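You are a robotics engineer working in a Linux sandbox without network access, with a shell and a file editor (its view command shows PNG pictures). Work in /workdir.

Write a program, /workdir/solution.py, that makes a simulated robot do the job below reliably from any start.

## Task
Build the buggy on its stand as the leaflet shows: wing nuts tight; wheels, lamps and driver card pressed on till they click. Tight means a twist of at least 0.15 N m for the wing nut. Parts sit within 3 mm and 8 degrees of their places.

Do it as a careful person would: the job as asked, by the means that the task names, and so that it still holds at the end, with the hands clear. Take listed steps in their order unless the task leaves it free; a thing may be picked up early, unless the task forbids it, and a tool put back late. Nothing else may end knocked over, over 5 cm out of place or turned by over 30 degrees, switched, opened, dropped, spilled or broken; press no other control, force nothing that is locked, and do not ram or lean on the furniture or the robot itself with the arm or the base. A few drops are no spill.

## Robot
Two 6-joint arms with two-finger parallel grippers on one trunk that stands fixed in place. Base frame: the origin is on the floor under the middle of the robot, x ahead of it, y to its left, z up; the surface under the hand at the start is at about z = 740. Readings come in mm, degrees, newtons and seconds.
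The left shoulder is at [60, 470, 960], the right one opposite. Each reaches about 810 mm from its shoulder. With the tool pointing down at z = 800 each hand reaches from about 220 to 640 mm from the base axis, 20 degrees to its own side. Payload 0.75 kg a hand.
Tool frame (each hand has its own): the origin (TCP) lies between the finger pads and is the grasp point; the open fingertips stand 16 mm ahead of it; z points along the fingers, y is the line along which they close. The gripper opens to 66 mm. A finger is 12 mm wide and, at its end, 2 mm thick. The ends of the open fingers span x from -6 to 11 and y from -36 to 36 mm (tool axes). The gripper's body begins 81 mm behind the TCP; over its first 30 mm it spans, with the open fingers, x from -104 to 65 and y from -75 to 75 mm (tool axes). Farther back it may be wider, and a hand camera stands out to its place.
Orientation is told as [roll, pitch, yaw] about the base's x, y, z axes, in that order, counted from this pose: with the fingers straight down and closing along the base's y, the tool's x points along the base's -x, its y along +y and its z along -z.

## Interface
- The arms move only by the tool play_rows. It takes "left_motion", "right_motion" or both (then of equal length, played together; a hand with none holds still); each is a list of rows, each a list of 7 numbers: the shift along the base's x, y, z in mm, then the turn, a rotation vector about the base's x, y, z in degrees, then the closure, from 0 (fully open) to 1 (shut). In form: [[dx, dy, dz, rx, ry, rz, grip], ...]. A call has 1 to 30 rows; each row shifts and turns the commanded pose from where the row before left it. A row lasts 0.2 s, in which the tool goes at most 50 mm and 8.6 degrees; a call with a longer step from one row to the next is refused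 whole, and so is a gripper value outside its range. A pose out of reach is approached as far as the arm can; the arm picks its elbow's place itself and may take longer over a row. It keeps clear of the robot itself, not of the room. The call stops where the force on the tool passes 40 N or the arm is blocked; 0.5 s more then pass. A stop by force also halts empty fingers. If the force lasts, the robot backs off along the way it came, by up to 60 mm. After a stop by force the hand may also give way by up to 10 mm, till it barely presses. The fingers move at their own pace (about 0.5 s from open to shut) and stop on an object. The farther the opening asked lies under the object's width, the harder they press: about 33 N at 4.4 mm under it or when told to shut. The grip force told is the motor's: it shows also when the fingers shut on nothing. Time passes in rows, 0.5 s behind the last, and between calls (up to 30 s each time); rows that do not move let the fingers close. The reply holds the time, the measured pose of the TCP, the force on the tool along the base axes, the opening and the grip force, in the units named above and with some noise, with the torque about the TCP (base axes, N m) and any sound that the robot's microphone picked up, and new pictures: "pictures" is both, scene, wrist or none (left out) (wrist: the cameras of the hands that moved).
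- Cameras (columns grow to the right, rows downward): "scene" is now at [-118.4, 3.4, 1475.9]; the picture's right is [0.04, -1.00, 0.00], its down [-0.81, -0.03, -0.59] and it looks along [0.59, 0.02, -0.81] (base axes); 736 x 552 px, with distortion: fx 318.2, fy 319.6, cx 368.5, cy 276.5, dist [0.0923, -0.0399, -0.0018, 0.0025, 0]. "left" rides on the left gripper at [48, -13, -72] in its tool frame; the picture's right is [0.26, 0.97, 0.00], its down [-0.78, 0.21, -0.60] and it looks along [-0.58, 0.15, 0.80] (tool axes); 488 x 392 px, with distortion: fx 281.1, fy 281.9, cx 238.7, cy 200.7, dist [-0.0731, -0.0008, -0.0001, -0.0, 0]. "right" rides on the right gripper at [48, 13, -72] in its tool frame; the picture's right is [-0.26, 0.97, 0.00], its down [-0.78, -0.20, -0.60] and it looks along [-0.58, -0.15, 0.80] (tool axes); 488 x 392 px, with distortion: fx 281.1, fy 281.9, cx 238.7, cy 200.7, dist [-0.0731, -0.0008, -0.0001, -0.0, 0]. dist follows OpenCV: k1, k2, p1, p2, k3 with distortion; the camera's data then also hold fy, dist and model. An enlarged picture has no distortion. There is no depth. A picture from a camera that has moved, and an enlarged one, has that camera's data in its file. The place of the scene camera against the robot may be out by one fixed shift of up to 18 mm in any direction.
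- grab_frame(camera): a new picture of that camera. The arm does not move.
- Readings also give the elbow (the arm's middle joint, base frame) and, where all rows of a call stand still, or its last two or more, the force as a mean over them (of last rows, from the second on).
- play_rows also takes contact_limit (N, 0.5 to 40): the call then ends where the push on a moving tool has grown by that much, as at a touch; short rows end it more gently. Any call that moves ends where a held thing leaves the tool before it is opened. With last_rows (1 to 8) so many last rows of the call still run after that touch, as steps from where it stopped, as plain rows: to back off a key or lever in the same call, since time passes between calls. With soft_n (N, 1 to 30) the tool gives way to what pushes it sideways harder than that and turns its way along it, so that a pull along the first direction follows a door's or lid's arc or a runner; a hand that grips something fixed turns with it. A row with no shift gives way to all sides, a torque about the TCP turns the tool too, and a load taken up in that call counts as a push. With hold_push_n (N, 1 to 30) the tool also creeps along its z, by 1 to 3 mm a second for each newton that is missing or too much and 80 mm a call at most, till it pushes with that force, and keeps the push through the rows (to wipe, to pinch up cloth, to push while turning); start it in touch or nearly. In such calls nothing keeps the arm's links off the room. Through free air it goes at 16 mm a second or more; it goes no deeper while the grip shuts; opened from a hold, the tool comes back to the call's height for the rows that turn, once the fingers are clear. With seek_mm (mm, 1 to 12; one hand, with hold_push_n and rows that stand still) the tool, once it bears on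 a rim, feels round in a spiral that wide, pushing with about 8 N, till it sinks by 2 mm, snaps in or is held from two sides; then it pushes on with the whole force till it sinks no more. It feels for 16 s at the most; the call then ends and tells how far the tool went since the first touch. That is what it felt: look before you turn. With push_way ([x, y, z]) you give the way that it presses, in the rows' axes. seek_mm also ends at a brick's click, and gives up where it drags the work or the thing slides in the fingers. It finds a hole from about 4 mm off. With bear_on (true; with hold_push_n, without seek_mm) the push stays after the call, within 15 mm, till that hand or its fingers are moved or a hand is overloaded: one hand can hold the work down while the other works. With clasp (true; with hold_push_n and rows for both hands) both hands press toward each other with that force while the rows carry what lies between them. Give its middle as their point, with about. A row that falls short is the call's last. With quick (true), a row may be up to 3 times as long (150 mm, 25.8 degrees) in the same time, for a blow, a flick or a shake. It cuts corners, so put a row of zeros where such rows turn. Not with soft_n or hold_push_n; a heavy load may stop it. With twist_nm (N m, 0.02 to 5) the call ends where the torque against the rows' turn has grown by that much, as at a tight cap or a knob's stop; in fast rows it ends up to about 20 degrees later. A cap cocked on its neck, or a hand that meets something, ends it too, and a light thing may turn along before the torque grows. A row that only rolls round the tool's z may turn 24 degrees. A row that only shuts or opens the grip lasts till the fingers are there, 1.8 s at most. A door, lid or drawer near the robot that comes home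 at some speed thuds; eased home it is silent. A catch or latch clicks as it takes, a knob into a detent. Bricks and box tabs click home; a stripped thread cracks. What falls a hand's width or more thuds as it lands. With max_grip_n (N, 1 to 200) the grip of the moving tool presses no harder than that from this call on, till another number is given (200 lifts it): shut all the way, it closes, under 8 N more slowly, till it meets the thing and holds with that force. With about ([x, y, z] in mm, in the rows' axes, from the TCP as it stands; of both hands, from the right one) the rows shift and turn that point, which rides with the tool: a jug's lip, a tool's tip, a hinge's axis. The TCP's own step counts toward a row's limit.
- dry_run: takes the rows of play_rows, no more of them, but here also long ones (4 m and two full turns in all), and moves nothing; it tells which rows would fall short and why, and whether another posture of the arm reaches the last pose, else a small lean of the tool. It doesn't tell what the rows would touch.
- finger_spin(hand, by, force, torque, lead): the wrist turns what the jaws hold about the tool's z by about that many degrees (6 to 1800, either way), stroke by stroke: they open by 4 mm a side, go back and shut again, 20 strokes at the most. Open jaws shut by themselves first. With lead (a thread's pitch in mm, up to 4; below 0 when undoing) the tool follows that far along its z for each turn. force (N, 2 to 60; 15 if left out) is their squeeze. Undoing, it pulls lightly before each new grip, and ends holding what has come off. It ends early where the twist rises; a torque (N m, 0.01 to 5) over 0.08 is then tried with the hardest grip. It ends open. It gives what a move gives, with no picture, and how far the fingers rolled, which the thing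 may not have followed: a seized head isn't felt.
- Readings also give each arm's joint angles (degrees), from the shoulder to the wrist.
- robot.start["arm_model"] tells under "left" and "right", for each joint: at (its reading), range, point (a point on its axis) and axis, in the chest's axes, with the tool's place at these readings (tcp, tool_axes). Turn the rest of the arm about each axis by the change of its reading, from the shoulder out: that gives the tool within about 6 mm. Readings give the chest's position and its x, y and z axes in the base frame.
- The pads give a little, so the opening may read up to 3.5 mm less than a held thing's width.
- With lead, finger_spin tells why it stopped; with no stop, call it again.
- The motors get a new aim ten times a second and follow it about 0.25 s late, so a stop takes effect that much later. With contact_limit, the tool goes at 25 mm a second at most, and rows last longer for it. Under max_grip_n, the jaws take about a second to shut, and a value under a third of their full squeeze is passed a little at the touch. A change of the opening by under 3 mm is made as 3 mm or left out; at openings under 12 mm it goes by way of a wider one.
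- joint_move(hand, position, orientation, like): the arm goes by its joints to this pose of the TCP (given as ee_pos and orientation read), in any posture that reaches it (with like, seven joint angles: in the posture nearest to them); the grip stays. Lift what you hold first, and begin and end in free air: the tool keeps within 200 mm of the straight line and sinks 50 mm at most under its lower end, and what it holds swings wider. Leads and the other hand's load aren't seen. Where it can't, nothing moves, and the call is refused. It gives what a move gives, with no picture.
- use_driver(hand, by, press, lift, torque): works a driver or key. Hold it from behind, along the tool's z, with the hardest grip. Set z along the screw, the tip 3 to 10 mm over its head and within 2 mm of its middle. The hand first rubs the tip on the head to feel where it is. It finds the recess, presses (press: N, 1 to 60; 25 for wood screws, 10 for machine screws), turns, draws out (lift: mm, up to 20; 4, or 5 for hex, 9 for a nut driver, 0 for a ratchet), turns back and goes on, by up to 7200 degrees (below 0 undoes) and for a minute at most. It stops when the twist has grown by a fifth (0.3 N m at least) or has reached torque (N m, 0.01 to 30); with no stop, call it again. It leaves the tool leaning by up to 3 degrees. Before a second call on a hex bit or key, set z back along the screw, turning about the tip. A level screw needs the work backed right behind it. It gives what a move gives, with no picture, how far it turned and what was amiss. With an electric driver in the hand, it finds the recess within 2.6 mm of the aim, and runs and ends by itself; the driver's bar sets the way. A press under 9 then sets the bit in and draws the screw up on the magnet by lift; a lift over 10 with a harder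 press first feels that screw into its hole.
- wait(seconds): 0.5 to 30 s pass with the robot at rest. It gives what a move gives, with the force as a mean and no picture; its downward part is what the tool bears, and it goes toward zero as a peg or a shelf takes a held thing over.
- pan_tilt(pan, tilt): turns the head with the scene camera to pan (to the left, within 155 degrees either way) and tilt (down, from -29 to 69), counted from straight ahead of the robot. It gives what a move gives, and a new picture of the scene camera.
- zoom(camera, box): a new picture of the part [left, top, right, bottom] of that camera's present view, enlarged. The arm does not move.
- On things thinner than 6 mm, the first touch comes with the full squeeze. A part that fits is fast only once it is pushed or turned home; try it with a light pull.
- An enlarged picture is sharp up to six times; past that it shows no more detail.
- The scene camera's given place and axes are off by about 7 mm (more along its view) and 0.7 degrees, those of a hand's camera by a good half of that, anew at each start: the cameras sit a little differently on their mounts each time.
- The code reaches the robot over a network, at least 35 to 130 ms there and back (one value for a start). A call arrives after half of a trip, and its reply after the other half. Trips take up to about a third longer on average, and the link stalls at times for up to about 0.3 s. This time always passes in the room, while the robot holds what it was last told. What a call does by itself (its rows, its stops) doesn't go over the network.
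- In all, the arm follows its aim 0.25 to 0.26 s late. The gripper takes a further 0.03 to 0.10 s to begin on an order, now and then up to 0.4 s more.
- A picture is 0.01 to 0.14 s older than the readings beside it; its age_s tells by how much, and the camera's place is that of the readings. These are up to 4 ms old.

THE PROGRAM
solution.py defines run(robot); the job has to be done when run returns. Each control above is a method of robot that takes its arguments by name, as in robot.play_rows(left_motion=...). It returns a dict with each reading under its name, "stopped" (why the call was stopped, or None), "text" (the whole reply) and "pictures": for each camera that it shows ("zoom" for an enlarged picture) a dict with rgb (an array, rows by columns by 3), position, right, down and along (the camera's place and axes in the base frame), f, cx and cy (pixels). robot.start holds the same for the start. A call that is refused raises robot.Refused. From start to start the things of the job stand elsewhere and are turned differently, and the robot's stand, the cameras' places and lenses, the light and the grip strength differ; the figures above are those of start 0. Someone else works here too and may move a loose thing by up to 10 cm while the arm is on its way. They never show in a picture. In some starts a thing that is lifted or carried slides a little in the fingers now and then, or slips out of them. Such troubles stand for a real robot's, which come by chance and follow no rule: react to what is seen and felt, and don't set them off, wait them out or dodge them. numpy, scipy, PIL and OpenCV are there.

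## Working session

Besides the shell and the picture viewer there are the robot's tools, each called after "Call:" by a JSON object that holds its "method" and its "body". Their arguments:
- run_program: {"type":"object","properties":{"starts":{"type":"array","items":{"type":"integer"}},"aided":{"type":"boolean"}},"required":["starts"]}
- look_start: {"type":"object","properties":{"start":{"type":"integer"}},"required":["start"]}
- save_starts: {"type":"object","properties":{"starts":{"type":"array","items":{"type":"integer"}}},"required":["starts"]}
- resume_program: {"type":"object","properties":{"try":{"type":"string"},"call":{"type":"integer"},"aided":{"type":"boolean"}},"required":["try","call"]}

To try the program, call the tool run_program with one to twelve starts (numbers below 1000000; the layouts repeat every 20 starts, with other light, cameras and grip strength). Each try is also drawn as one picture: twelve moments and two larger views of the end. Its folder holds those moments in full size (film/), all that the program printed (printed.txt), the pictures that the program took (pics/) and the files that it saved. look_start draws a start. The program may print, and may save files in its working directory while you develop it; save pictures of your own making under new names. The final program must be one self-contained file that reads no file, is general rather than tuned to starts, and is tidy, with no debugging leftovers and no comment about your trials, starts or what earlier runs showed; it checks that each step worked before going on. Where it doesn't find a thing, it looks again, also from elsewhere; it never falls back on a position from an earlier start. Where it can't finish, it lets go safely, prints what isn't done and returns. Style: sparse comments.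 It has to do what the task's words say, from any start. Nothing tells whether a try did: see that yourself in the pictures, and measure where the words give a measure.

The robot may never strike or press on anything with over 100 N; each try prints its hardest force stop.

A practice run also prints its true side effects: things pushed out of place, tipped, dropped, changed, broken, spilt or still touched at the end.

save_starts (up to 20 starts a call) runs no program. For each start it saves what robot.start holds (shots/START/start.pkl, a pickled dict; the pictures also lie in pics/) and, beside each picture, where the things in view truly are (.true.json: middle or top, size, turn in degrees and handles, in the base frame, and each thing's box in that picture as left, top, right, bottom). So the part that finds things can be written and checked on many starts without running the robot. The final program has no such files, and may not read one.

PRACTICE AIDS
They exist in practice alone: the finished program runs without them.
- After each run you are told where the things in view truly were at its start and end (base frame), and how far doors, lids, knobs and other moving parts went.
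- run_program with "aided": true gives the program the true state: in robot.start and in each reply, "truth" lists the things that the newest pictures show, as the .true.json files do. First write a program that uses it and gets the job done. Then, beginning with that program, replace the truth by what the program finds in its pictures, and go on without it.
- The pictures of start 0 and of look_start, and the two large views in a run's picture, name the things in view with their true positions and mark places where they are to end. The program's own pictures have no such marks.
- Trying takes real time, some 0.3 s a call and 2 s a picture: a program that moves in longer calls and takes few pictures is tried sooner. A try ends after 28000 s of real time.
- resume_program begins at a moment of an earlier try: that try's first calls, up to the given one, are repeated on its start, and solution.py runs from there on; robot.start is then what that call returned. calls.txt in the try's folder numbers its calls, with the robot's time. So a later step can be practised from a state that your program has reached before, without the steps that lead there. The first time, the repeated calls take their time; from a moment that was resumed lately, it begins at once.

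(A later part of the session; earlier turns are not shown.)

```bash
cd /workdir && cat src/70_arm.py
```

```text
# ---------------------------------------------------------------- the arms

class Trouble(Exception):
    """A step cannot go on as it was planned."""


class Bearings:
    """A Kalman filter for the board's pose and for what each arm's readings miss."""
    ARM = np.r_[1.2, 1.2, 1.5, 2.5, 2.5, 2.5, 3, 3, 4, 0.7, 0.7, 0.7, 0.5, 1.2, 0.4, 2, 2, 2]
    DRIFT = vec(0.5, 0.5, 0.5, 0.15, 0.15, 0.15)

    def __init__(self, board):
        self.start, self.x = board, np.zeros(54)
        self.P = np.diag(np.r_[10, 10, 6, 0.5, 0.5, 1, self.ARM, self.DRIFT, self.ARM, self.DRIFT] ** 2)

    def own(self, side):
        return np.arange(24) + (6 if side > 0 else 30)

    def board(self, x=None):
        return motion((self.x if x is None else x)[:6], self.start[:3, 3]) @ self.start

    def tool(self, side, q, x=None):
        """The true tool pose on the board at these joint readings."""
        e = (self.x if x is None else x)[self.own(side)]
        upper, fore = math.sin((q[1] + CROOK) * RAD), math.sin((q[1] + q[2]) * RAD)
        sag = np.r_[0, e[12] * (upper + 0.6 * fore - 1), e[13] * (fore - 0.9), e[14] * forward(side, q)[1][2, 3:5] / RAD / HAND, 0]
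        T = shifted(forward(side, q + e[:6] + sag)[0], e[15:18]) @ pose(e[6:9], rot(e[9:12]))
        return inv(self.board(x)) @ motion(e[18:], T[:3, 3]) @ T

    def drift(self, side, way):
        """Forgets the local part of an arm's error as its joints travel."""
        i, keep = self.own(side)[18:], math.exp(-way / 30)
        self.x[i] *= keep
        self.P[i] *= keep
        self.P[:, i] *= keep
        self.P[i, i] += (1 - keep ** 2) * self.DRIFT ** 2

    def jolt(self, shift):
        self.P[[0, 1, 5], [0, 1, 5]] += vec(shift, shift, shift / 5) ** 2

    def shift(self, board):
        self.x[:6] = between(self.start, board)
        self.jolt(3)

    def doubt(self, side, q, about):
        """How the tool's pose about a point depends on the state, and its covariance."""
        T, H = self.tool(side, q), np.zeros((6, 54))
        for i in np.r_[:6, self.own(side)]:
            H[:, i] = between(T, self.tool(side, q, self.x + 0.01 * np.eye(54)[i]), about) / 0.01
        return H, H @ self.P @ H.T

    def learn(self, H, before, change, after):
        gain = self.P @ H.T @ np.linalg.inv(before)
        self.x += gain @ change
        self.P += gain @ (after - before) @ gain.T


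class Play:
    """Each joint rests anywhere within its band round its aim less its lead; both are learnt as the arm moves."""
    SCATTER = vec(0.06, 0.14, 0.12, 0.05, 0.06, 0.1)

    def __init__(self, side):
        self.side, self.x = side, vec(0, 0, 0, 0, 0, 0, 0.31, 0.76, 0.45, 0.1, 0.1, 0.3)
        self.P = np.diag(vec(0.08, 0.25, 0.15, 0.08, 0.1, 0.1, 0.06, 0.15, 0.1, 0.04, 0.04, 0.08) ** 2)

    @property
    def band(self):
        return np.maximum(self.x[6:], (0.27, 0.4, 0.25, 0.05, 0.05, 0.1))

    def lead(self, q):
        upper, fore = math.sin((q[1] + CROOK) * RAD), math.sin((q[1] + q[2]) * RAD)
        return self.x[:6] - vec(0, 0.83 * upper + 0.5 * fore, 0.52 * fore, 0, 0, 0)

    def rest(self, q, aim):
        middle = aim - self.lead(q)
        return np.clip(q, middle - self.band, middle + self.band)

    def aims(self, q, aim, path):
        """The aims that lead the joints from q through a path."""
        found = []
        for goal in path:
            share = np.clip((goal - q) / self.SCATTER, -1, 1)
            band = np.clip(np.sign(share) * (aim - q - self.lead(q)), self.band, self.band + 0.35)
            aim = goal + (aim - q) * (1 - abs(share)) + self.lead(goal) * abs(share) + band * share
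            q = self.rest(q, aim)
            found.append(aim)
        return found

    def learn(self, before, aims, after):
        q, way, gone, edge = before, np.zeros(6), np.zeros(6), aims[-1].copy()
        for aim in aims:
            step = self.rest(q, aim) - q
            moved = abs(step) > 1e-6
            gone = np.where(step * way < 0, 0, gone) + abs(step)
            q, way, edge = q + step, np.where(moved, np.sign(step), way), np.where(moved, aim, edge)
        self.P[:6, :6] += np.diag(self.SCATTER ** 2) * min(1.5, 0.03 + 0.04 * norm((after - before)[:5]))
        i = np.nonzero(gone > 2 * self.SCATTER)[0]
        H = np.c_[np.eye(6), np.diag(way)][i]
        # The arm's own solution for a pose is a little off in its turn.
        S = 0.18 * np.linalg.pinv(forward(self.side, after)[1], 1e-3)[i, 3:]
        C = np.linalg.inv(H @ self.P @ H.T + S @ S.T + np.diag(self.SCATTER[i] ** 2))
        miss = (edge - after - self.lead(after) - way * self.band)[i]
        gain = self.P @ H.T @ C / max(1, miss @ C @ miss / 20)
        self.x += gain @ miss
        self.P -= gain @ H @ self.P


def line(A, B, pace, turn=6.0):
    """Poses from A to B, in steps of no more than `pace` mm and `turn` degrees."""
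    d = between(A, B)
    n = int(max(norm(d[:3]) / pace, norm(d[3:]) / turn)) + 1
    return [motion(d * (k + 1) / n, A[:3, 3]) @ A for k in range(n)]


class Arm:
    """One arm with its gripper and camera. Tool poses are true poses on the board unless they are readings or aims."""

    def __init__(self, cell, name, side):
        self.cell, self.name, self.side, self.play = cell, name, side, Play(side)
        self.aim = self.q = self.mount = self.part = self.grasp = self.taken = self.braced = None
        self.closure, self.width, self.synced, self.parked = 0.0, 0.0, False, False

    def hear(self, reply):
        angles = Rotation.from_euler('xyz', reply[self.name + '_orientation'], degrees=True)
        self.read = pose(reply[self.name + '_ee_pos'], angles.as_matrix() @ DOWN)
        q = inverse(self.side, self.read)[0]
        if self.q is not None and self.cell.bearings:
            self.cell.bearings.drift(self.side, norm((q - self.q) * (1, 1, 1, 1, 1, 0.3)))
        self.q, self.opening = q, reply[self.name + '_grip_width']
        self.force, self.moment = vec(*reply[self.name + '_contact_force']), vec(*reply[self.name + '_moment'])

    @property
    def board(self):
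        return self.cell.bearings.board()

    @property
    def tool(self):
        return self.cell.bearings.tool(self.side, self.q)

    @property
    def load(self):
        """The pose of the part in the hand."""
        return self.tool @ inv(self.grasp)

    def joints(self, T):
        """The joint readings at which the tool is at T."""
        read = self.board @ T
        for _ in range(3):
            q = inverse(self.side, read)[0]
            read = forward(self.side, q)[0] @ inv(self.cell.bearings.tool(self.side, q)) @ T
        return inverse(self.side, read)[0]

    def body(self, T=None):
        """The hand, and what it holds, as things."""
        T = self.tool if T is None else T
        held = [(self.part.kind.shape, T @ inv(self.grasp))] if self.part else []
        return finger_things(T, max(self.opening, self.width if self.part else 0)) + held

    def send(self, aims, free=True, turn=8.4, **options):
        """Plays rows through these aims. Returns the reason for a stop, if there was one."""
        poses = [self.aim]
        for T in aims:
            poses += line(poses[-1], T, 48, turn)
        for k in range(0, len(poses) - 1, 30):
            piece, before = poses[k:k + 31], self.q
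            rows = [[*map(float, between(A, B)), self.closure] for A, B in zip(piece, piece[1:])]
            reply = self.cell.call('play_rows', pictures='none', **{self.name + '_motion': rows}, **options)
            self.aim, self.parked = piece[-1], False
            dev.move(self, before, piece, free, options)  #dev
            if reply['stopped']:
                for arm in self.cell.arms:
                    arm.sync()
            if self.part and (self.opening < self.width - 5.5 or 'left the tool' in str(reply['stopped'])):
                part, self.part = self.part, None
                part.T = settle(part.kind, self.load, self.cell.things(part))[0]
                raise Trouble(f'the {part.kind.name} slipped out of the fingers')
            if reply['stopped']:
                return reply['stopped']
            if free:
                self.play.learn(before, list(inverse(self.side, np.array(piece[1:]))[0]), self.q)
        return None

    def follow(self, path, aim=None, **options):
        aims = self.play.aims(self.q, inverse(self.side, self.aim)[0] if aim is None else aim, path)
        return self.send([forward(self.side, np.clip(q, *LIMITS.T - vec(2, -2)[:, None]))[0] for q in aims], **options)

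    def sync(self):
        """Gives the arm a known aim, near where it stands."""
        if not self.synced:
            self.aim = forward(self.side, self.q + self.play.lead(self.q))[0]
            angles = Rotation.from_matrix(self.aim[:3, :3] @ DOWN).as_euler('xyz', degrees=True)
            place = dict(position=self.aim[:3, 3].tolist(), orientation=angles.tolist())
            self.synced = not self.cell.call('joint_move', hand=self.name, **place)['stopped']

    def glide(self, *goals, pace=12.0, **options):
        """Goes straight through these poses."""
        poses = [self.tool]
        for T in goals:
            poses += line(poses[-1], T, pace)
        return self.follow([self.joints(T) for T in poses[1:]], **options)

    def steps(self, corners):
        path = []
        for a, b in zip(corners, corners[1:]):
            d = forward(self.side, (a + b) / 2)[1] @ (b - a)
            n = math.ceil(max(norm(d[:3]) / 40, norm(d[3:]) / 7.2, 1e-6))
            path += [a + (b - a) * (k + 1) / n for k in range(n)]
        return path

    def route(self, goal, things):
        """Joint readings from here to a goal, as high over the things as need be."""
        def room(q):
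            T = self.cell.bearings.tool(self.side, q)
            least = hand_room(T, max(self.opening, WIDE * (1 - self.closure)), things, 0, 22)
            return clearance(apply(T @ inv(self.grasp), self.part.kind.outline), things, 0, least) if self.part else least

        best, first, last = None, room(self.q), room(goal)
        for lift in (0, 4, 8, 13, 19, 26):
            up = vec(0, -lift, 0, 0, lift, 0)
            path = self.steps([self.q, np.clip(self.q + up, *LIMITS.T), np.clip(goal + up, *LIMITS.T), goal])
            gone = np.cumsum([norm((forward(self.side, b)[1] @ (b - a)) * (1, 1, 1, 2, 2, 2)) for a, b in zip([self.q] + path, path)])
            want = np.minimum(21, np.minimum(first - 1 + 0.2 * gone, last - 1 + 0.2 * (gone[-1] - gone)))
            short = max(w - room(q) for w, q in zip(want, path))
            if best is None or short < best[0] - 1:
                best = short, path
            if short <= 0:
                break
        return best[1]

    def travel(self, T):
        """Goes to a pose in free air, clear of everything on the way."""
        other = self.cell.other(self)
        if not other.parked and not other.part and other.braced is None:
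            other.park()
        self.go(self.joints(T))

    def go(self, goal):
        self.sync()
        other = self.cell.other(self)
        if self.cell.bearings:
            path = self.route(goal, self.cell.obstacles() + other.body() + [(PALM, other.tool)])
        else:
            path = self.steps([self.q, goal])
        before = ([self.q] + path)[-2]
        stopped = self.follow(path[:-1] + [before + (goal - before) * k for k in (0.6, 0.9, 1)])
        if stopped:
            raise Trouble(f'the {self.name} arm was stopped: {stopped}')

    def park(self):
        self.go(inverse(self.side, pose((330, 490 * self.side, 1030), DOWN))[0])
        self.parked = True

    def slant(self, at, way, side=1):
        """A way to come to a point, near `way`, on which none of the three big joints stands still or turns back."""
        out = unit((at - apply(inv(self.board), vec(60, 470 * self.side, 960))) * (1, 1, 0))
        axes = np.array([-Z, out, side * np.cross(Z, out)])
        shares = axes @ way
        slant = np.where(abs(shares) < 0.4, 0.4, shares) @ axes
        return slant / (slant @ way)

    def onward(self, shift, slant):
        """The nearest to a shift that the arm can make with no big joint turning back from its way along the slant."""
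        B = self.tool[:3, :3] @ self.read[:3, :3].T @ np.linalg.inv(np.linalg.inv(forward(self.side, self.q)[1])[:3, :3])
        B = B * np.sign(np.linalg.solve(B, slant))
        return B @ nnls(B, shift)[0]

    def creep(self, *shifts, **options):
        """Shifts the aim without turning it, which the arm follows best."""
        R = self.read[:3, :3] @ self.tool[:3, :3].T
        return self.send([shifted(self.aim, R @ d) for d in shifts], **options)

    def roll(self, degrees, pace=22, **options):
        count = int(abs(degrees) / pace) + 1
        return self.send([self.aim @ pose(R=about_z(degrees * (k + 1) / count)) for k in range(count)], False, 24, **options)

    def spin(self, degrees, point, **options):
        """Rolls the hand by the wrist's joints alone, with the middle of the fingertips kept over a point."""
        path, q, count = [], self.q, int(abs(degrees) / 7.7) + 1
        for _ in range(count):
            q = q - vec(0, 0, 0, 0, 0, self.side * degrees / count)
            for _ in range(2):
                J = self.board[:3, :2].T @ forward(self.side, q)[1][:3, 3:5]
                q[3:5] += np.linalg.solve(J, (point - apply(self.cell.bearings.tool(self.side, q), TIP))[:2])
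            path.append(q)
        # Aims in the middle of their bands keep the big joints still.
        return self.follow(path, self.q + self.play.lead(self.q), free=False, **options)

    def push(self, force, at):
        """Winds the soft joints up so that the hand, which touches something, pushes with that force at a point."""
        if self.braced is None:
            self.braced = inverse(self.side, self.aim)[0]
        R = self.read[:3, :3] @ self.tool[:3, :3].T
        force, lever = R @ force, R @ (at - self.tool[:3, 3])
        J = forward(self.side, self.q)[1]
        torques = (J[:3].T @ force / RAD + J[3:].T @ np.cross(lever, force)) / 1000
        return self.send([forward(self.side, self.braced + np.clip(torques / STIFFNESS, -6, 6))[0]], free=False)

    def relax(self):
        if self.braced is not None:
            aim, self.braced = forward(self.side, self.braced)[0], None
            self.send([aim], free=False)

    def rise(self, height=70.0):
        """Lifts the hand straight up out of the things."""
        self.relax()
        short = height - apply(self.tool, TIP)[2]
        if short > 0:
            self.glide(shifted(self.tool, Z * short), pace=8)

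    def settle(self, T, back, tolerance=1.1):
        """Brings the fingertips, which have come in against `back`, to their place at T. Returns how far off they are."""
        for tries in range(7):
            off = apply(T, TIP) - apply(self.tool, TIP)
            if norm(off) < tolerance * (1 if tries < 4 else 1.6) or tries == 6:
                return norm(off)
            if norm(np.cross(off, back)) < 0.7 * tolerance and off @ back < 0:
                self.creep(-back * norm(off))
            else:
                self.glide(T)

    def grip(self, opening):
        self.closure = float(np.clip(1 - opening / WIDE, 0, 1))
        parked = self.parked
        self.send([self.aim], free=False)
        self.parked = parked

    def picture(self):
        pic = self.cell.call('zoom', camera=self.name, box=[0, 0, *self.frame])['pictures']['zoom']
        return View(pic, self.tool @ self.mount)

    def calibrate(self, pic):
        """Finds where the camera sits on the hand, from the fingers in its picture."""
        self.frame = pic['rgb'].shape[1::-1]
        self.mount = inv(self.read) @ camera_pose(pic)
        view, fingers = View(pic, self.mount), finger_things(np.eye(4), self.opening)
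        fit = track([view], fingers, [], self.mount[:3, 3], spread(4, 0.6))
        dev.note('mount', self.name, between(np.eye(4), fit.M, self.mount[:3, 3]), fit.quality)  #dev
        if fit.quality > 0.5:
            self.mount = inv(fit.M) @ self.mount

    def look(self):
        """Takes a picture, and learns from the board in it where the hand is."""
        cell, bearings = self.cell, self.cell.bearings
        bearings.drift(self.side, 1.5)
        calm, rng = bearings.P.copy(), np.random.default_rng(0)
        for trial, jolt in enumerate((0, 0, 0, 0, 3, 3, 8, 8, 0, 0, 8)):
            if trial < 2:
                # The first picture may be older than the arm's last move.
                view, best = self.picture(), None
            about, bearings.P = view.T[:3, 3].copy(), calm.copy()
            bearings.jolt(jolt)
            H, doubt = bearings.doubt(self.side, self.q, about)
            fit = track([view], cell.fixed(), cell.things()[2:] + self.body(), about, np.linalg.cholesky(doubt),
                        z=rng.normal(size=6) * (trial > 1))
            if best is None or fit.quality > best[0].quality + 0.05:
                best = fit, H, doubt, bearings.P
            if fit.quality > 0.45 or fit.points < 40:
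                break
        fit, H, doubt, P = best
        dev.note('look', self.name, -between(np.eye(4), fit.M, about), np.sqrt(np.diag(doubt)), fit.quality, fit.points, trial)  #dev
        view.sure = fit.quality > 0.33 and fit.points >= 40
        bearings.P = P if view.sure else calm
        if view.sure:
            bearings.learn(H, doubt, between(view.T, inv(fit.M) @ view.T), fit.cov)
            view.T = self.tool @ self.mount
        return view
```

```bash
cd /workdir && cat src/80_skills.py
```

```text
# ---------------------------------------------------------------- taking and leaving parts

def follow_part(cell, arm, view, part, shift, turn, search=0):
    """Refines the pose of a part that lies free, and looks for it as far round as `search`. Returns whether it is seen."""
    kind, around = part.kind, cell.things(part)

    def refine(T, shift, turn, handicap):
        prior = leeway(kind, settle(kind, T, around)[1], shift, turn)
        fit = track([view], [(kind.shape, T)], around + arm.body(), apply(T, kind.shape.centre), prior, 300)
        dev.note('part', kind.name, between(part.T, fit.M @ T), fit.quality, fit.points, handicap)  #dev
        return (fit.quality - handicap) * (fit.points > 20 and fit.quality > 0.4), fit.M @ T

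    fits = [refine(part.T, shift, turn, 0)]
    if search and fits[0][0] < 0.8:
        finder = Finder(view, around + arm.body(), part.centre, search)
        for found in finder.find(kind, 1):
            near = norm(found.centre - part.centre) < 25 and kind.turn(part.T, found.T) < 100
            fits.append(refine(found.T, 1, 3, 0.03 if near else 0.1))
    quality, T = max(fits, key=lambda f: f[0])
    dev.snap(view, [(kind.shape, T)], around + arm.body(), 'part')  #dev
    if quality:
        part.T, part.sure = T, 1
    return bool(quality)


def inspect(cell, arms, part):
    """Looks for a part from a little way off. Returns whether it is there."""
    (T, _), arm = min(((cell.vantage(arm, part.centre, 220), arm) for arm in arms), key=lambda v: v[0][1])
    if T is not None:
        arm.travel(T)
        if follow_part(cell, arm, arm.look(), part, 3, 8, 150):
            return True
    cell.ghosts.append((part.kind, part.centre))
    return False


def regain(cell, arm, part):
    """Finds a part that should lie before the hand."""
    if not follow_part(cell, arm, arm.look(), part, 3, 8, 120) and not inspect(cell, [arm], part):
        raise Trouble(f'the {part.kind.name} is not where it was')


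def follow_load(cell, arm, view, doubt=0.7):
    """Refines the pose of the part in the hand, which may have slid since it was taken. Returns whether it is seen there."""
    kind, tool, fits = arm.part.kind, arm.tool, []
    tip = apply(tool, TIP)
    sight = unit(tip - view.T[:3, 3])
    for size, handicap in ((doubt, 0), (4, 0.07)):
        prior = spread((size, 0.3, size), vec(1, 3, 0.6) * size, tool[:3, :3])
        # A part's size in the picture tells its distance poorly.
        prior[:3] -= 0.5 * np.outer(sight, sight) @ prior[:3]
        fit = track([view], [(kind.shape, tool @ inv(arm.taken))], cell.things() + arm.body()[:2], tip, prior, 300)
        grasp = arm.taken @ inv(tool) @ inv(fit.M) @ tool
        slid = norm(between(inv(arm.taken), inv(grasp), TIP) * (1, 1, 1, 0.3, 0.3, 0.3))
        dev.note('load', between(inv(arm.taken), inv(grasp), TIP), fit.quality, fit.points, slid)  #dev
        if fit.quality > 0.4 and fit.points > 20:
            fits.append((fit.quality - handicap, grasp, grasp if handicap else arm.taken))
            if fit.quality > 0.7 and slid < 2 * size:
                break
    if fits:
        arm.grasp, arm.taken = max(fits, key=lambda f: f[0])[1:]
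    return bool(fits)


def follow_chassis(cell, arm, view):
    """The chassis has a little play on its stand. Returns its pose as this view shows it."""
    fitted = [p for p in cell.parts if p.seat]
    movers = [(CHASSIS, cell.chassis)] + [(p.kind.shape, p.T) for p in fitted if p.kind in (MOTOR, BAR)]
    around = [(shape, T) for shape, T in cell.things() if not any(T is U for _, U in movers)] + arm.body()
    fit = track([view], movers, around, ON_STAND[:3, 3], spread((0.5, 0.5, 0.25), (0.15, 0.15, 0.7)), 600)
    dev.note('chassis', between(ON_STAND, fit.M @ cell.chassis), fit.quality, fit.points)  #dev
    if fit.quality < 0.3:
        return cell.chassis
    seen = fit.M @ cell.chassis
    play = vec(0.6, 0.6, 0, 0, 0, 1.8)
    kept = motion(np.clip(between(ON_STAND, seen), -play, play), ON_STAND[:3, 3]) @ ON_STAND
    for part in fitted:
        part.T = kept @ inv(cell.chassis) @ part.T
    cell.chassis = kept
    return seen


def goals_of(cell, seat):
    goal = shifted(cell.chassis @ seat.T, -seat.way * seat.drop)
    return [goal @ pose(R=R) for R in turns(Z, 15, 180 if seat.kind is NUT else 1)]


def make_plan(cell, part, seat, arm=None, near=None):
    """The first leg of a part's way to its seat or, with no seat, to a free spot on the mat."""
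    def shun(arm, T, node):
        cost = sum(6 for a, U in cell.failures if a is arm and norm(between(T, U) * (1, 1, 1, 0.3, 0.3, 0.3)) < 8)
        return cost + (0 if near is None or node else min(1.5, norm(between(near, T)) / 15))

    arms, things = [arm, cell.other(arm)] if arm else cell.arms, cell.obstacles(part)
    ends = (goals_of(cell, seat), seat.way, seat.travel - seat.drop) if seat else (free_spots(part.kind, things, part.centre),)
    for spare in (1.0, HELD):
        leg = Planner(part.kind, arms, things, arm and (arm.grasp, arm.width), shun, spare).plan(part.T, *ends)
        if leg:
            return leg
    return None


def pick(cell, part, seat, leg):
    """Takes a part in the way that suits its seat. Returns the leg that it has begun."""
    for _ in range(5):
        if leg is None:
            break
        arm, take, grasp = leg.arm, leg.take, inv(part.T) @ leg.take.T
        dev.note('leg', part.kind.name, arm.name, leg.cost, leg.last, 'lean', angle(take.T[:3, 2], -Z), 'open', take.opening, take.back)  #dev
        arm.closure = 1 - take.opening / WIDE
        over = shifted(take.T, take.back * 28 + Z * 8)
        if norm(between(arm.tool, over)) > 12:
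            arm.travel(over)
        regain(cell, arm, part)
        there, T = norm(between(arm.tool, over)) < 40, part.T @ grasp
        if norm(between(take.T, T)) < 8 and not there:
            # The part is there, but hidden from a hand that comes this way.
            cell.failures.append((arm, take.T))
        elif norm(between(take.T, T)) < 8:
            for spare in (1.0, HELD):
                leg.take = stance(arm, T, leg.width, [(part.kind.shape, part.T)], cell.obstacles(part), spare=spare)
                if leg.take and leg.take.cost < take.cost + 1.5:
                    pinch(cell, arm, part, leg)
                    return leg
        leg = make_plan(cell, part, seat, near=take.T)
        if leg and leg.arm is arm and norm(between(take.T, leg.take.T)) < 14 and there:
            pinch(cell, arm, part, leg)
            return leg
    raise Trouble(f'there is no way to take the {part.kind.name}')


def pinch(cell, arm, part, leg):
    take, grasp = leg.take, inv(part.T) @ leg.take.T
    arm.closure = 1 - take.opening / WIDE
    arm.glide(shifted(take.T, take.back * 22), shifted(take.T, take.back * 9))
    if not follow_part(cell, arm, arm.look(), part, 1.2, 3):
        cell.failures.append((arm, take.T))
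        raise Trouble(f'the {part.kind.name} is not where it was')
    T = part.T @ grasp
    arm.glide(shifted(T, take.back * 1.5), pace=4)
    placed = arm.settle(T, take.back) < 3.5
    dev.note('pinch off', between(T, arm.tool))  #dev
    off = apply(inv(T), apply(arm.tool, TIP)) - TIP
    if placed:
        arm.grip(0)
    dev.note('width', arm.opening, leg.width)  #dev
    if not leg.width - 4.5 < arm.opening < leg.width + 2.5:
        arm.grip(take.opening)
        arm.glide(shifted(arm.tool, take.back * 30))
        cell.failures.append((arm, take.T))
        raise Trouble(f'the {part.kind.name} was not caught')
    arm.part, arm.width, part.sure = part, leg.width, 0
    arm.grasp = arm.taken = grasp @ pose(off * (1, 0, 1)) @ inv(leg.skew)
    lifted, things = shifted(arm.tool, Z * 8), cell.obstacles()
    up = max((Z, take.back), key=lambda way: min(hand_room(shifted(lifted, way * d), leg.width, things, 1, 2) for d in (7, 14, 22)))
    arm.glide(lifted, shifted(lifted, up * 22), pace=8)
    view = arm.look()
    follow_load(cell, arm, view, 1.3)
    arm.taken = arm.grasp
    dev.snap(view, arm.body()[2:], cell.things() + arm.body()[:2], 'held')  #dev


def let_go(arm, stance):
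    arm.part = None
    arm.grip(stance.opening)
    arm.glide(shifted(arm.tool, stance.back * 8), shifted(arm.tool, stance.back * 30), pace=8)


def set_down(cell, arm, to, stance):
    part = arm.part
    arm.travel(shifted(to, Z * 22) @ arm.grasp)
    follow_load(cell, arm, arm.look())
    arm.glide(shifted(to, Z * 6) @ arm.grasp, shifted(to, Z * -0.5) @ arm.grasp, pace=5)
    part.T = settle(part.kind, arm.load, cell.things(part))[0]
    let_go(arm, stance)
    regain(cell, arm, part)


def put_aside(cell, arm):
    """Lays the part in the hand on a free spot, or else back where it was taken."""
    part, things = arm.part, cell.obstacles(arm.part)
    leg = Planner(part.kind, [arm], things, (arm.grasp, arm.width)).plan(part.T, free_spots(part.kind, things, part.centre))
    if leg:
        return set_down(cell, arm, leg.to, leg.leave)
    return set_down(cell, arm, part.T, Stance(None, min(arm.width + 10, WIDE), Z, 0))
```

```bash
cd /workdir && cat src/81_fit.py src/83_board.py src/90_main.py
```

```text
# ---------------------------------------------------------------- fitting parts

# A part that seems to stand out of its seat by less than this is home.
HOME = 2.8


class Thumb:
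    """A free hand's fingertips, to push along `way` on the handiest of some points."""
    POSTURES = np.array([about_z(yaw) @ about_y(-lean) @ DOWN @ about_z(roll) for lean in (0, 12, 25, 38, 50, 62)
                         for yaw in range(0, 360 if lean else 1, 15) for roll in range(0, 360, 30)])

    def __init__(self, cell, arms, points, way, opening=0.0, clear=4.0):
        self.way, self.opening, R = way, opening, self.POSTURES
        corners = vec(*[(x, s * (opening / 2 + 1.5), 0) for x in (-5, 5) for s in BOTH])
        past = (way @ R @ corners.T).max(1)
        T, found = np.tile(np.eye(4), (len(R), 1, 1)), []
        for rank, point in enumerate(points):
            T[:, :3, :3], T[:, :3, 3] = R, point - R @ TIP - np.outer(past, way)
            for arm in arms:
                cost = strain(arm, T) + 1.5 * (1 - R[:, :, 2] @ way) + 0.3 * past + 0.1 * rank
                found += [(cost[i], arm, T[i].copy()) for i in np.argsort(cost)[:3000 // len(points)] if np.isfinite(cost[i])]
        best, things = (np.inf,), cell.obstacles()
        for cost, arm, T in sorted(found, key=lambda f: f[0]):
            if cost > best[0]:
                break
            other, before = cell.other(arm), shifted(T, -way * clear)
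            short = clear - hand_room(before, opening, things, 1, clear)
            busy = other.part or other.braced is not None
            if short < 3 and not (busy and hand_room(before, opening, other.body() + [(PALM, other.tool)], 0, 30) < 30):
                best = min(best, (cost + 0.35 * short ** 1.5, arm, T), key=lambda b: b[0])
        if len(best) == 1:
            raise Trouble('no fingertip gets to where it has to press')
        self.arm, self.T = best[1:]
        dev.note('thumb', self.arm.name, best[0], apply(self.T, TIP), 'lean', angle(self.T[:3, 2], -Z))  #dev

    def come(self):
        arm, way, T = self.arm, self.way, self.T
        arm.closure = 1 - self.opening / WIDE
        arm.travel(shifted(T, Z * 16 - way * 14))
        arm.look()
        arm.glide(shifted(T, -way * 14), shifted(T, -way * 7), pace=6)
        arm.look()
        arm.glide(shifted(T, -way * 3), pace=4)
        arm.settle(shifted(T, -way * 2), -way)
        arm.creep(way * 3.5)
        dev.note('thumb off', between(T, arm.tool, apply(T, TIP)))  #dev

    def push(self, force):
        return self.arm.push(force, apply(self.T, TIP))

    def leave(self):
        self.arm.relax()
        self.arm.glide(shifted(self.T, -self.way * 12), shifted(self.T, Z * 18 - self.way * 16), pace=8)


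def press(cell, arm, way, at, room, most):
    """Pushes ever harder till something clicks or the hand has gone on by `room`."""
    clicks, start, helper, aim = cell.clicks, apply(arm.tool, TIP), None, way
    arm.push(way * 3, at)
    if abs(way[2]) < 0.5:
        # The board lies loose, so the other hand has to hold it against a level push.
        other, aim = cell.other(arm), way - Z / 8
        edge = TABLE_TOP.lo[0] + cell.table[0, 3]
        spots = [vec(max(at[0] + x, edge), y * other.side, 0) for x in (0, -25, 25, -50, -75) for y in (215, 180, 250, 290)]
        helper = Thumb(cell, [other], spots, -Z, clear=9)
        helper.come()
    for force in range(6, most + 1, 3):
        stopped = helper and helper.push(-Z * 22 - way * min(force - 6, 16) / 2)
        stopped = stopped or cell.clicks > clicks or arm.push(aim * force, at)
        dev.note('push', force, 'gone', apply(arm.tool, TIP) - start, 'F', arm.force, *([helper.arm.force, apply(helper.arm.tool, TIP) - apply(helper.T, TIP)] if helper else []))  #dev
        if stopped or cell.clicks > clicks or (apply(arm.tool, TIP) - start) @ way > room:
            break
    arm.relax()
    if helper:
        helper.leave()


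def nearest_goal(kind, goal, T):
    """The pose nearest to T in which a part is at its goal."""
    best = max(goal @ kind.twins, key=lambda U: np.trace(U[:3, :3].T @ T[:3, :3]))
    if kind.axis is not None or kind is NUT:
        axis = best[:3, :3] @ (Z if kind is NUT else kind.axis)
        best = motion(np.r_[0, 0, 0, axis * (between(best, T)[3:] @ axis)], best[:3, 3]) @ best
    return best


class Fitting:
    """Brings the part in an arm's hand into its seat. Heights count from where it enters, against the seat's way."""

    def __init__(self, cell, arm, seat, leg):
        self.cell, self.arm, self.seat, self.way = cell, arm, seat, seat.way
        self.goal, self.leave, self.planned = shifted(leg.to, seat.way * seat.drop), leg.leave, arm.grasp
        self.end, self.unseen, self.lost, self.entered, self.turn = seat.drop - seat.travel, 0, 0, False, 0.0
        inward = self.goal[:3, :3].T @ self.way
        self.keys = seat.kind.keys + inward * (seat.kind.shape.points @ inward).max()

    @property
    def target(self):
        return motion(np.r_[0, 0, 0, self.way * self.turn], apply(self.goal, self.keys.mean(0))) @ self.goal

    def at(self, height, aside=0.0):
        return shifted(self.target, aside - self.way * (self.seat.travel + height)) @ self.arm.grasp

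    @property
    def offsets(self):
        return apply(self.arm.load, self.keys) - apply(self.target, self.keys) + self.way * self.seat.travel

    @property
    def height(self):
        return float(-self.offsets.mean(0) @ self.way)

    def state(self, tag):  #dev
        off = self.offsets  #dev
        dev.note('  ', tag, 'aside', (off - np.outer(off @ self.way, self.way)).mean(0), 'h', -off @ self.way, 'turn', between(self.goal, self.arm.load)[3:], 'F', self.arm.force)  #dev

    def measure(self):
        cell, arm, kind = self.cell, self.arm, self.seat.kind
        view = arm.look()
        self.unseen = 0 if follow_load(cell, arm, view) else self.unseen + 1
        self.lost = 0 if view.sure else self.lost + 1
        chassis = follow_chassis(cell, arm, view)
        self.goal = nearest_goal(kind, chassis @ self.seat.T, arm.load)
        dev.snap(view, arm.body()[2:] + [(CHASSIS, chassis)], [t for t in cell.things() if t[0] is not CHASSIS] + arm.body()[:2], 'ins')  #dev
        self.state('seen')  #dev

    def check_grasp(self):
        """A part that has slid in the fingers may no longer reach its seat."""
        arm = self.arm
        if self.unseen > 2 or self.lost > 1:
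            self.cell.failures.append((arm, self.at(self.end)))
            raise Trouble(f'the {self.seat.name} is not seen at its seat')
        if norm(between(self.planned, arm.grasp, apply(arm.grasp, TIP)) * (1, 1, 1, 0.3, 0.3, 0.3)) > 3:
            T, self.planned = self.at(self.end), arm.grasp
            leave = stance(arm, T, arm.width, arm.body(T)[2:], self.cell.obstacles(), self.way, 3 - self.end, HELD)
            if leave is None:
                raise Trouble(f'the {self.seat.name} has slid in the fingers')
            self.leave = leave

    def come(self):
        self.arm.travel(shifted(self.at(8), Z * 14))
        self.measure()

    def enter(self, depth=1.2):
        """Tries lightly, again and again, till the part has gone in by `depth`."""
        arm, way = self.arm, self.way
        for attempt in range(20):
            self.check_grasp()
            slant = arm.slant(self.goal[:3, 3], way, BOTH[attempt // 6 % 2])
            aside = np.cross(way, self.cell.rng.normal(size=3)) * min(0.9, 0.07 * attempt)
            if len(self.keys) > 1:
                self.turn = self.cell.rng.normal() * min(1.1, 0.11 * attempt) / norm(self.keys[1] - self.keys[0]) / RAD
            lift = [shifted(arm.tool, -way * 5)] if self.height < 3 else []
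            arm.glide(*lift, self.at(0, aside - slant * 8), self.at(0, aside - slant * 4.5), pace=5)
            self.state('glide')  #dev
            if attempt % 3 == 0:
                self.measure()
            for _ in range(3):
                if self.height > 2.2:
                    arm.creep(arm.onward(aside - slant * max(1.4, self.height - 4) - self.offsets.mean(0), slant))
                    self.state('creep')  #dev
            step = arm.onward(aside - self.offsets.mean(0), slant)
            miss = self.offsets + step - aside
            if self.height > -depth and np.linalg.norm(np.cross(miss, way), axis=1).max() > self.seat.room + 0.6:
                continue
            arm.creep(step + way * (depth + 2))
            self.state('stroke')  #dev
            if self.height < -depth:
                self.measure()
                if self.height < -depth and not self.lost and self.lower():
                    dev.note('ENTERED', self.seat.name, attempt)  #dev
                    self.entered = True
                    return
        self.cell.failures.append((arm, self.at(self.end)))
        raise Trouble(f'the {self.seat.name} does not go in')

    def lower(self):
        """Slides the part on as far as it goes freely. If it jams, draws it out again."""
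        for beyond in (1.5, 3, 4):
            self.arm.glide(self.at(self.end - beyond), pace=4)
            self.measure()
            if self.height < self.end + (4 if self.seat.click else 1.5):
                return True
        self.arm.glide(self.at(3), pace=4)
        return False


def insert(cell, arm, seat, leg):
    part, fitting, clicks = arm.part, Fitting(cell, arm, seat, leg), cell.clicks
    fitting.come()
    try:
        fitting.enter()
        dev.checkpoint(cell, 'entered', fitting=fitting, arm=arm)  #dev
        if seat.click and cell.clicks == clicks:
            press(cell, arm, seat.way, arm.load[:3, 3], fitting.height - fitting.end + 4.5, 27)
    except Trouble as trouble:
        # A part that has gone in, or has left the fingers here, is looked for in its seat.
        dev.note('trouble in insert', trouble)  #dev
        arm.relax()
        if arm.part and not fitting.entered:
            arm.glide(fitting.at(8), pace=4)
            raise
    part.T = nearest_goal(seat.kind, cell.chassis @ seat.T, arm.load)
    part.seat, seat.part, seat.fast = seat, part, seat.click and cell.clicks > clicks
    let_go(arm, fitting.leave)


def standing_out(cell, arm, seat):
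    """Looks at a part in its seat. Returns how well it is seen, and by how much it stands out."""
    part, way, view, found = seat.part, seat.way, arm.look(), []
    goal = nearest_goal(seat.kind, follow_chassis(cell, arm, view) @ seat.T, part.T)
    for height in np.arange(0, seat.travel + 3, 4):
        T = shifted(goal, -way * height)
        fit = track([view], [(seat.kind.shape, T)], cell.things(part) + arm.body(), T[:3, 3], spread(0.8 + abs(way), 1.5), 300)
        off = apply(fit.M @ T, seat.kind.outline) - apply(goal, seat.kind.outline)
        out = float((-off @ way).mean() + (-off @ way).max()) / 2
        dev.note('PLACED', seat.name, between(goal, fit.M @ T), 'out', out, fit.quality, fit.points)  #dev
        if fit.quality > 0.38 and fit.points > 20 and norm(np.cross(off.mean(0), way)) < 2.5 and out > -3.5:
            found.append((fit.quality - 0.06 * (height > 0), out))
            if fit.quality > 0.6:
                break
    dev.snap(view, [(seat.kind.shape, shifted(goal, -way * max(found, default=(0, 0))[1]))], cell.things(part) + arm.body(), 'placed')  #dev
    return max(found, default=(0, 0))


def examine(cell, arm, seat):
    """By how much a part stands out of its seat, seen from where the hand is and if need be from elsewhere."""
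    part, home = seat.part, seat.travel if seat.kind is NUT else HOME
    seen = [standing_out(cell, arm, seat)]
    for arm in (arm, cell.other(arm)):
        if not any(quality > 0.48 and out < home for quality, out in seen):
            T = cell.vantage(arm, part.centre, 170)[0]
            if T is not None:
                arm.travel(T)
                seen.append(standing_out(cell, arm, seat))
    quality, out = max(seen, key=lambda s: s[0] - 0.1 * (s[1] > home))
    if not quality or out > max(home, seat.travel - 2):
        part.T, part.seat, seat.part, seat.fast = shifted(part.T, -seat.way * out), None, None, False
        raise Trouble(f'the {seat.name} is not in its seat')
    return out


def press_home(cell, seat, out):
    """Presses on a part that stands out of its seat or has not clicked. Returns the arm that did."""
    kind, way, part, clicks = seat.kind, seat.way, seat.part, cell.clicks
    goal, part.T = part.T, shifted(part.T, -way * max(out, 0))
    centre = apply(part.T, kind.keys.mean(0))
    spot = centre + way * (((apply(part.T, kind.shape.points) - centre) @ way).min() if kind is not MAST else 0)
    try:
        thumb = Thumb(cell, cell.arms, [spot + Z * -0.7 * (kind is LAMP)], way, 5.0 * (kind is LAMP))
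        thumb.come()
    finally:
        part.T = goal
    press(cell, thumb.arm, way, spot, out + 8, 30 if seat.click else 9)
    thumb.leave()
    seat.fast = seat.fast or seat.click and cell.clicks > clicks
    return thumb.arm
# ---------------------------------------------------------------- the board

def handhold(cell, shift):
    """The arm and the stance with which to pinch the post in front of the stand, and carry it by that shift."""
    things, found = cell.obstacles(), []
    for arm in cell.arms:
        for lean in range(22, 62, 4):
            for roll in (0, 180):
                R = about_y(-lean) @ DOWN @ about_z(roll)
                T = pose(vec(-86.2 - 5 * math.cos(lean * RAD), 0, 9) - R @ TIP, R)
                hold, end = stance(arm, T, 40, [], things, spare=HELD), shifted(T, shift)
                if hold and all(hand_room(U, 56, things[-1:], 0, 20) > 12 for U in (end, shifted(T, -X * 20))):
                    hold.back = unit(Z * 0.7 - X)
                    cost = hold.cost + float(strain(arm, T, HELD) + strain(arm, end, HELD)) + ((lean - 40) / 15) ** 2
                    found += [(cost, arm, hold)] * bool(np.isfinite(cost))
    if not found:
        raise Trouble('there is no way to take hold of the stand')
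    return min(found, key=lambda f: f[0])[1:]


def haul(arm, shift):
    """Moves a hand that takes the board along. Returns how far it went."""
    start, opening = arm.tool, arm.opening
    arm.glide(shifted(start, shift * 0.03), shifted(start, shift), pace=4, free=False)
    for _ in range(4):
        short = (shift - (arm.tool - start)[:3, 3]) * (1, 1, 0)
        dev.note('slid', between(start, arm.tool), 'w', arm.opening, 'F', arm.force)  #dev
        if norm(short) < 7 or arm.opening < opening - 4 or arm.creep(*np.outer(np.arange(1, 7) / 6, short), free=False):
            break
    arm.send([forward(arm.side, arm.q + arm.play.lead(arm.q))[0]], free=False)
    return (arm.tool - start)[:3, 3] * (1, 1, 0)


def pull(cell, shift):
    """Draws the board over the table."""
    arm, hold = handhold(cell, shift)
    dev.note('slide', shift, arm.name, hold.room, 'lean', angle(hold.T[:3, 2], -Z), hold.opening, hold.back)  #dev
    arm.closure = 1 - hold.opening / WIDE
    arm.travel(shifted(hold.T, hold.back * 28 + Z * 8))
    arm.look()
    arm.glide(shifted(hold.T, hold.back * 22), shifted(hold.T, hold.back * 9))
    arm.look()
    arm.glide(shifted(hold.T, hold.back * 1.5), pace=4)
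    if arm.settle(hold.T, hold.back) < 4:
        arm.grip(0)
    dev.note('hold off', between(hold.T, arm.tool), 'w', arm.opening)  #dev
    gone = haul(arm, shift) if 35 < arm.opening < 43 else np.zeros(3)
    held = 35 < arm.opening < 43
    let_go(arm, hold)
    cell.slid(gone * held)
    if not held:
        raise Trouble('the stand was not held')


def wanted_shift(cell):
    """How the board has to slide for both arms to work at the rear of the chassis."""
    x, y = apply(cell.arms[0].board @ ON_STAND, (55, 0, 0))[:2]
    aside = np.clip(np.clip(y, -110, 110) - y, -22 + cell.table[1, 3], 22 + cell.table[1, 3])
    off = min(abs(y + aside), 130)
    easy = 60 + min(math.sqrt(712 ** 2 - (470 + off) ** 2), math.sqrt(625 ** 2 - (470 - off) ** 2))
    return vec(np.clip(max(easy, 472) - x, cell.table[0, 3] - 140, 0), aside, 0)


def in_the_way(part):
    """Whether the board would push a part along, or might shed it, as it is drawn near."""
    x, y = part.centre[:2]
    points = apply(part.T, part.kind.shape.points)
    beside = abs(y) > MAT[1] and abs(points[:, 1]).min() < MAT[1] + 10 and x < 100
    ahead = x < 14 - MAT[0] or x < 0 and points[:, 2].min() < -2
    return not part.seat and (beside or ahead and abs(points[:, 1]).min() < MAT[1] + 10)


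def draw_near(cell):
    """Draws the board toward the robot where the chassis is out of easy reach."""
    for _ in range(3):
        shift = wanted_shift(cell)
        if norm(shift) < 32:
            return
        for part in filter(in_the_way, cell.parts):
            leg = make_plan(cell, part, None)
            if leg or part.centre[0] < -MAT[0]:
                put_aside(cell, pick(cell, part, None, leg).arm)
        pull(cell, shift)
        cell.survey()
        for arm in cell.arms:
            cell.orient(arm)
        cell.sweep()


def put_back(cell):
    """Pushes the board back to near where it lay."""
    for _ in range(3):
        shift = cell.table[:3, 3]
        if norm(shift) < 32:
            return
        thumb = Thumb(cell, cell.arms, [vec(-92.5, 0, 8)], X)
        thumb.come()
        gone = haul(thumb.arm, shift)
        thumb.T = thumb.arm.tool
        thumb.leave()
        cell.slid(gone)
        cell.overview()
# ---------------------------------------------------------------- the job

def make_room(cell, part):
    """Lays the nearest loose part aside, if it may be in the fingers' way."""
    others = [p for p in cell.parts if not p.seat and p is not part and norm(p.centre - part.centre) < 70]
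    for other in sorted(others, key=lambda p: (p.kind is MAST, norm(p.centre - part.centre))):
        leg = make_plan(cell, other, None)
        if leg:
            return put_aside(cell, pick(cell, other, None, leg).arm)


def choose(cell, seat):
    """The part to fetch for a seat, and the first leg of its way."""
    if not cell.loose(seat.kind):
        cell.sweep()
    goal = (cell.chassis @ seat.T)[:3, 3]
    for effort in range(3):
        for part in sorted(cell.loose(seat.kind), key=lambda p: norm(p.centre - goal)):
            if effort == 1 and not inspect(cell, cell.arms, part):
                raise Trouble(f'the {part.kind.name} is not where it was')
            if effort == 2 or sum(norm(apply(T, TIP) - part.centre) < 40 for _, T in cell.failures) > 1:
                make_room(cell, part)
            leg = make_plan(cell, part, seat)
            if leg:
                return part, leg
    raise Trouble(f'no {seat.kind.name} is to be had')


def mount(cell, seat):
    """Brings a part into a seat. Returns the arm that did."""
    part, leg = choose(cell, seat)
    for _ in range(5):
        begun = pick(cell, part, seat, leg)
        arm, leg = begun.arm, make_plan(cell, part, seat, begun.arm)
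        if leg and leg.last:
            insert(cell, arm, seat, leg)
            return arm
        if begun.last or not leg:
            cell.failures.append((arm, begun.leave.T))
        if leg:
            set_down(cell, arm, leg.to, leg.leave)
        else:
            put_aside(cell, arm)
        leg = make_plan(cell, part, seat)
    raise Trouble(f'the {part.kind.name} cannot be held as its seat demands')


def fasten(cell, arm, seat):
    """Sees that the part in a seat is all the way home, and clicked or tight."""
    for _ in range(3):
        out = examine(cell, arm, seat)
        if seat.kind is NUT:
            seat.part.T = shifted(nearest_goal(NUT, cell.chassis @ seat.T, seat.part.T), Z * out)
            return Spanner(cell, seat).tighten()
        if seat.fast if seat.click else out < HOME:
            return
        arm = press_home(cell, seat, out)
    raise Trouble(f'the {seat.name} does not go home')


def clear_hands(cell):
    for arm in cell.arms:
        arm.rise()
    for arm in cell.arms:
        if arm.part:
            put_aside(cell, arm)


def persist(cell, step, tries):
    """Does a step; after any trouble clears the hands, looks at the board anew and tries again."""
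    for attempt in range(tries):
        try:
            if attempt:
                clear_hands(cell)
                cell.survey()
            step()
            return True
        except (Trouble, ValueError) as trouble:
            print('trouble:', trouble)
            dev.note('TROUBLE', trouble)  #dev
    return False


def begin(cell):
    if not cell.parts:
        cell.survey()
    for arm in cell.arms[::-1]:
        cell.orient(arm)
    cell.sweep()
    dev.checkpoint(cell, 'start')  #dev
    if any(map(cell.lacking, KINDS)):
        raise Trouble('not all parts are found')


def fill(cell, seat):
    arm = cell.arms[0] if seat.part else mount(cell, seat)
    dev.checkpoint(cell, 'in ' + seat.name)  #dev
    fasten(cell, arm, seat)


def withdraw(cell):
    clear_hands(cell)
    put_back(cell)
    for arm in cell.arms:
        arm.park()


def run(robot):
    if dev.run(robot, globals()): return  #dev
    cell = Cell(robot)
    todo = list(cell.seats)
    persist(cell, lambda: begin(cell), 3)
    if cell.bearings:
        persist(cell, lambda: draw_near(cell), 5)
        while todo and persist(cell, lambda: fill(cell, todo[0]), 8):
            todo.pop(0)
        persist(cell, lambda: withdraw(cell), 3)
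    print('not done: ' + ', '.join(seat.name for seat in todo) if todo else 'the buggy is built')
```

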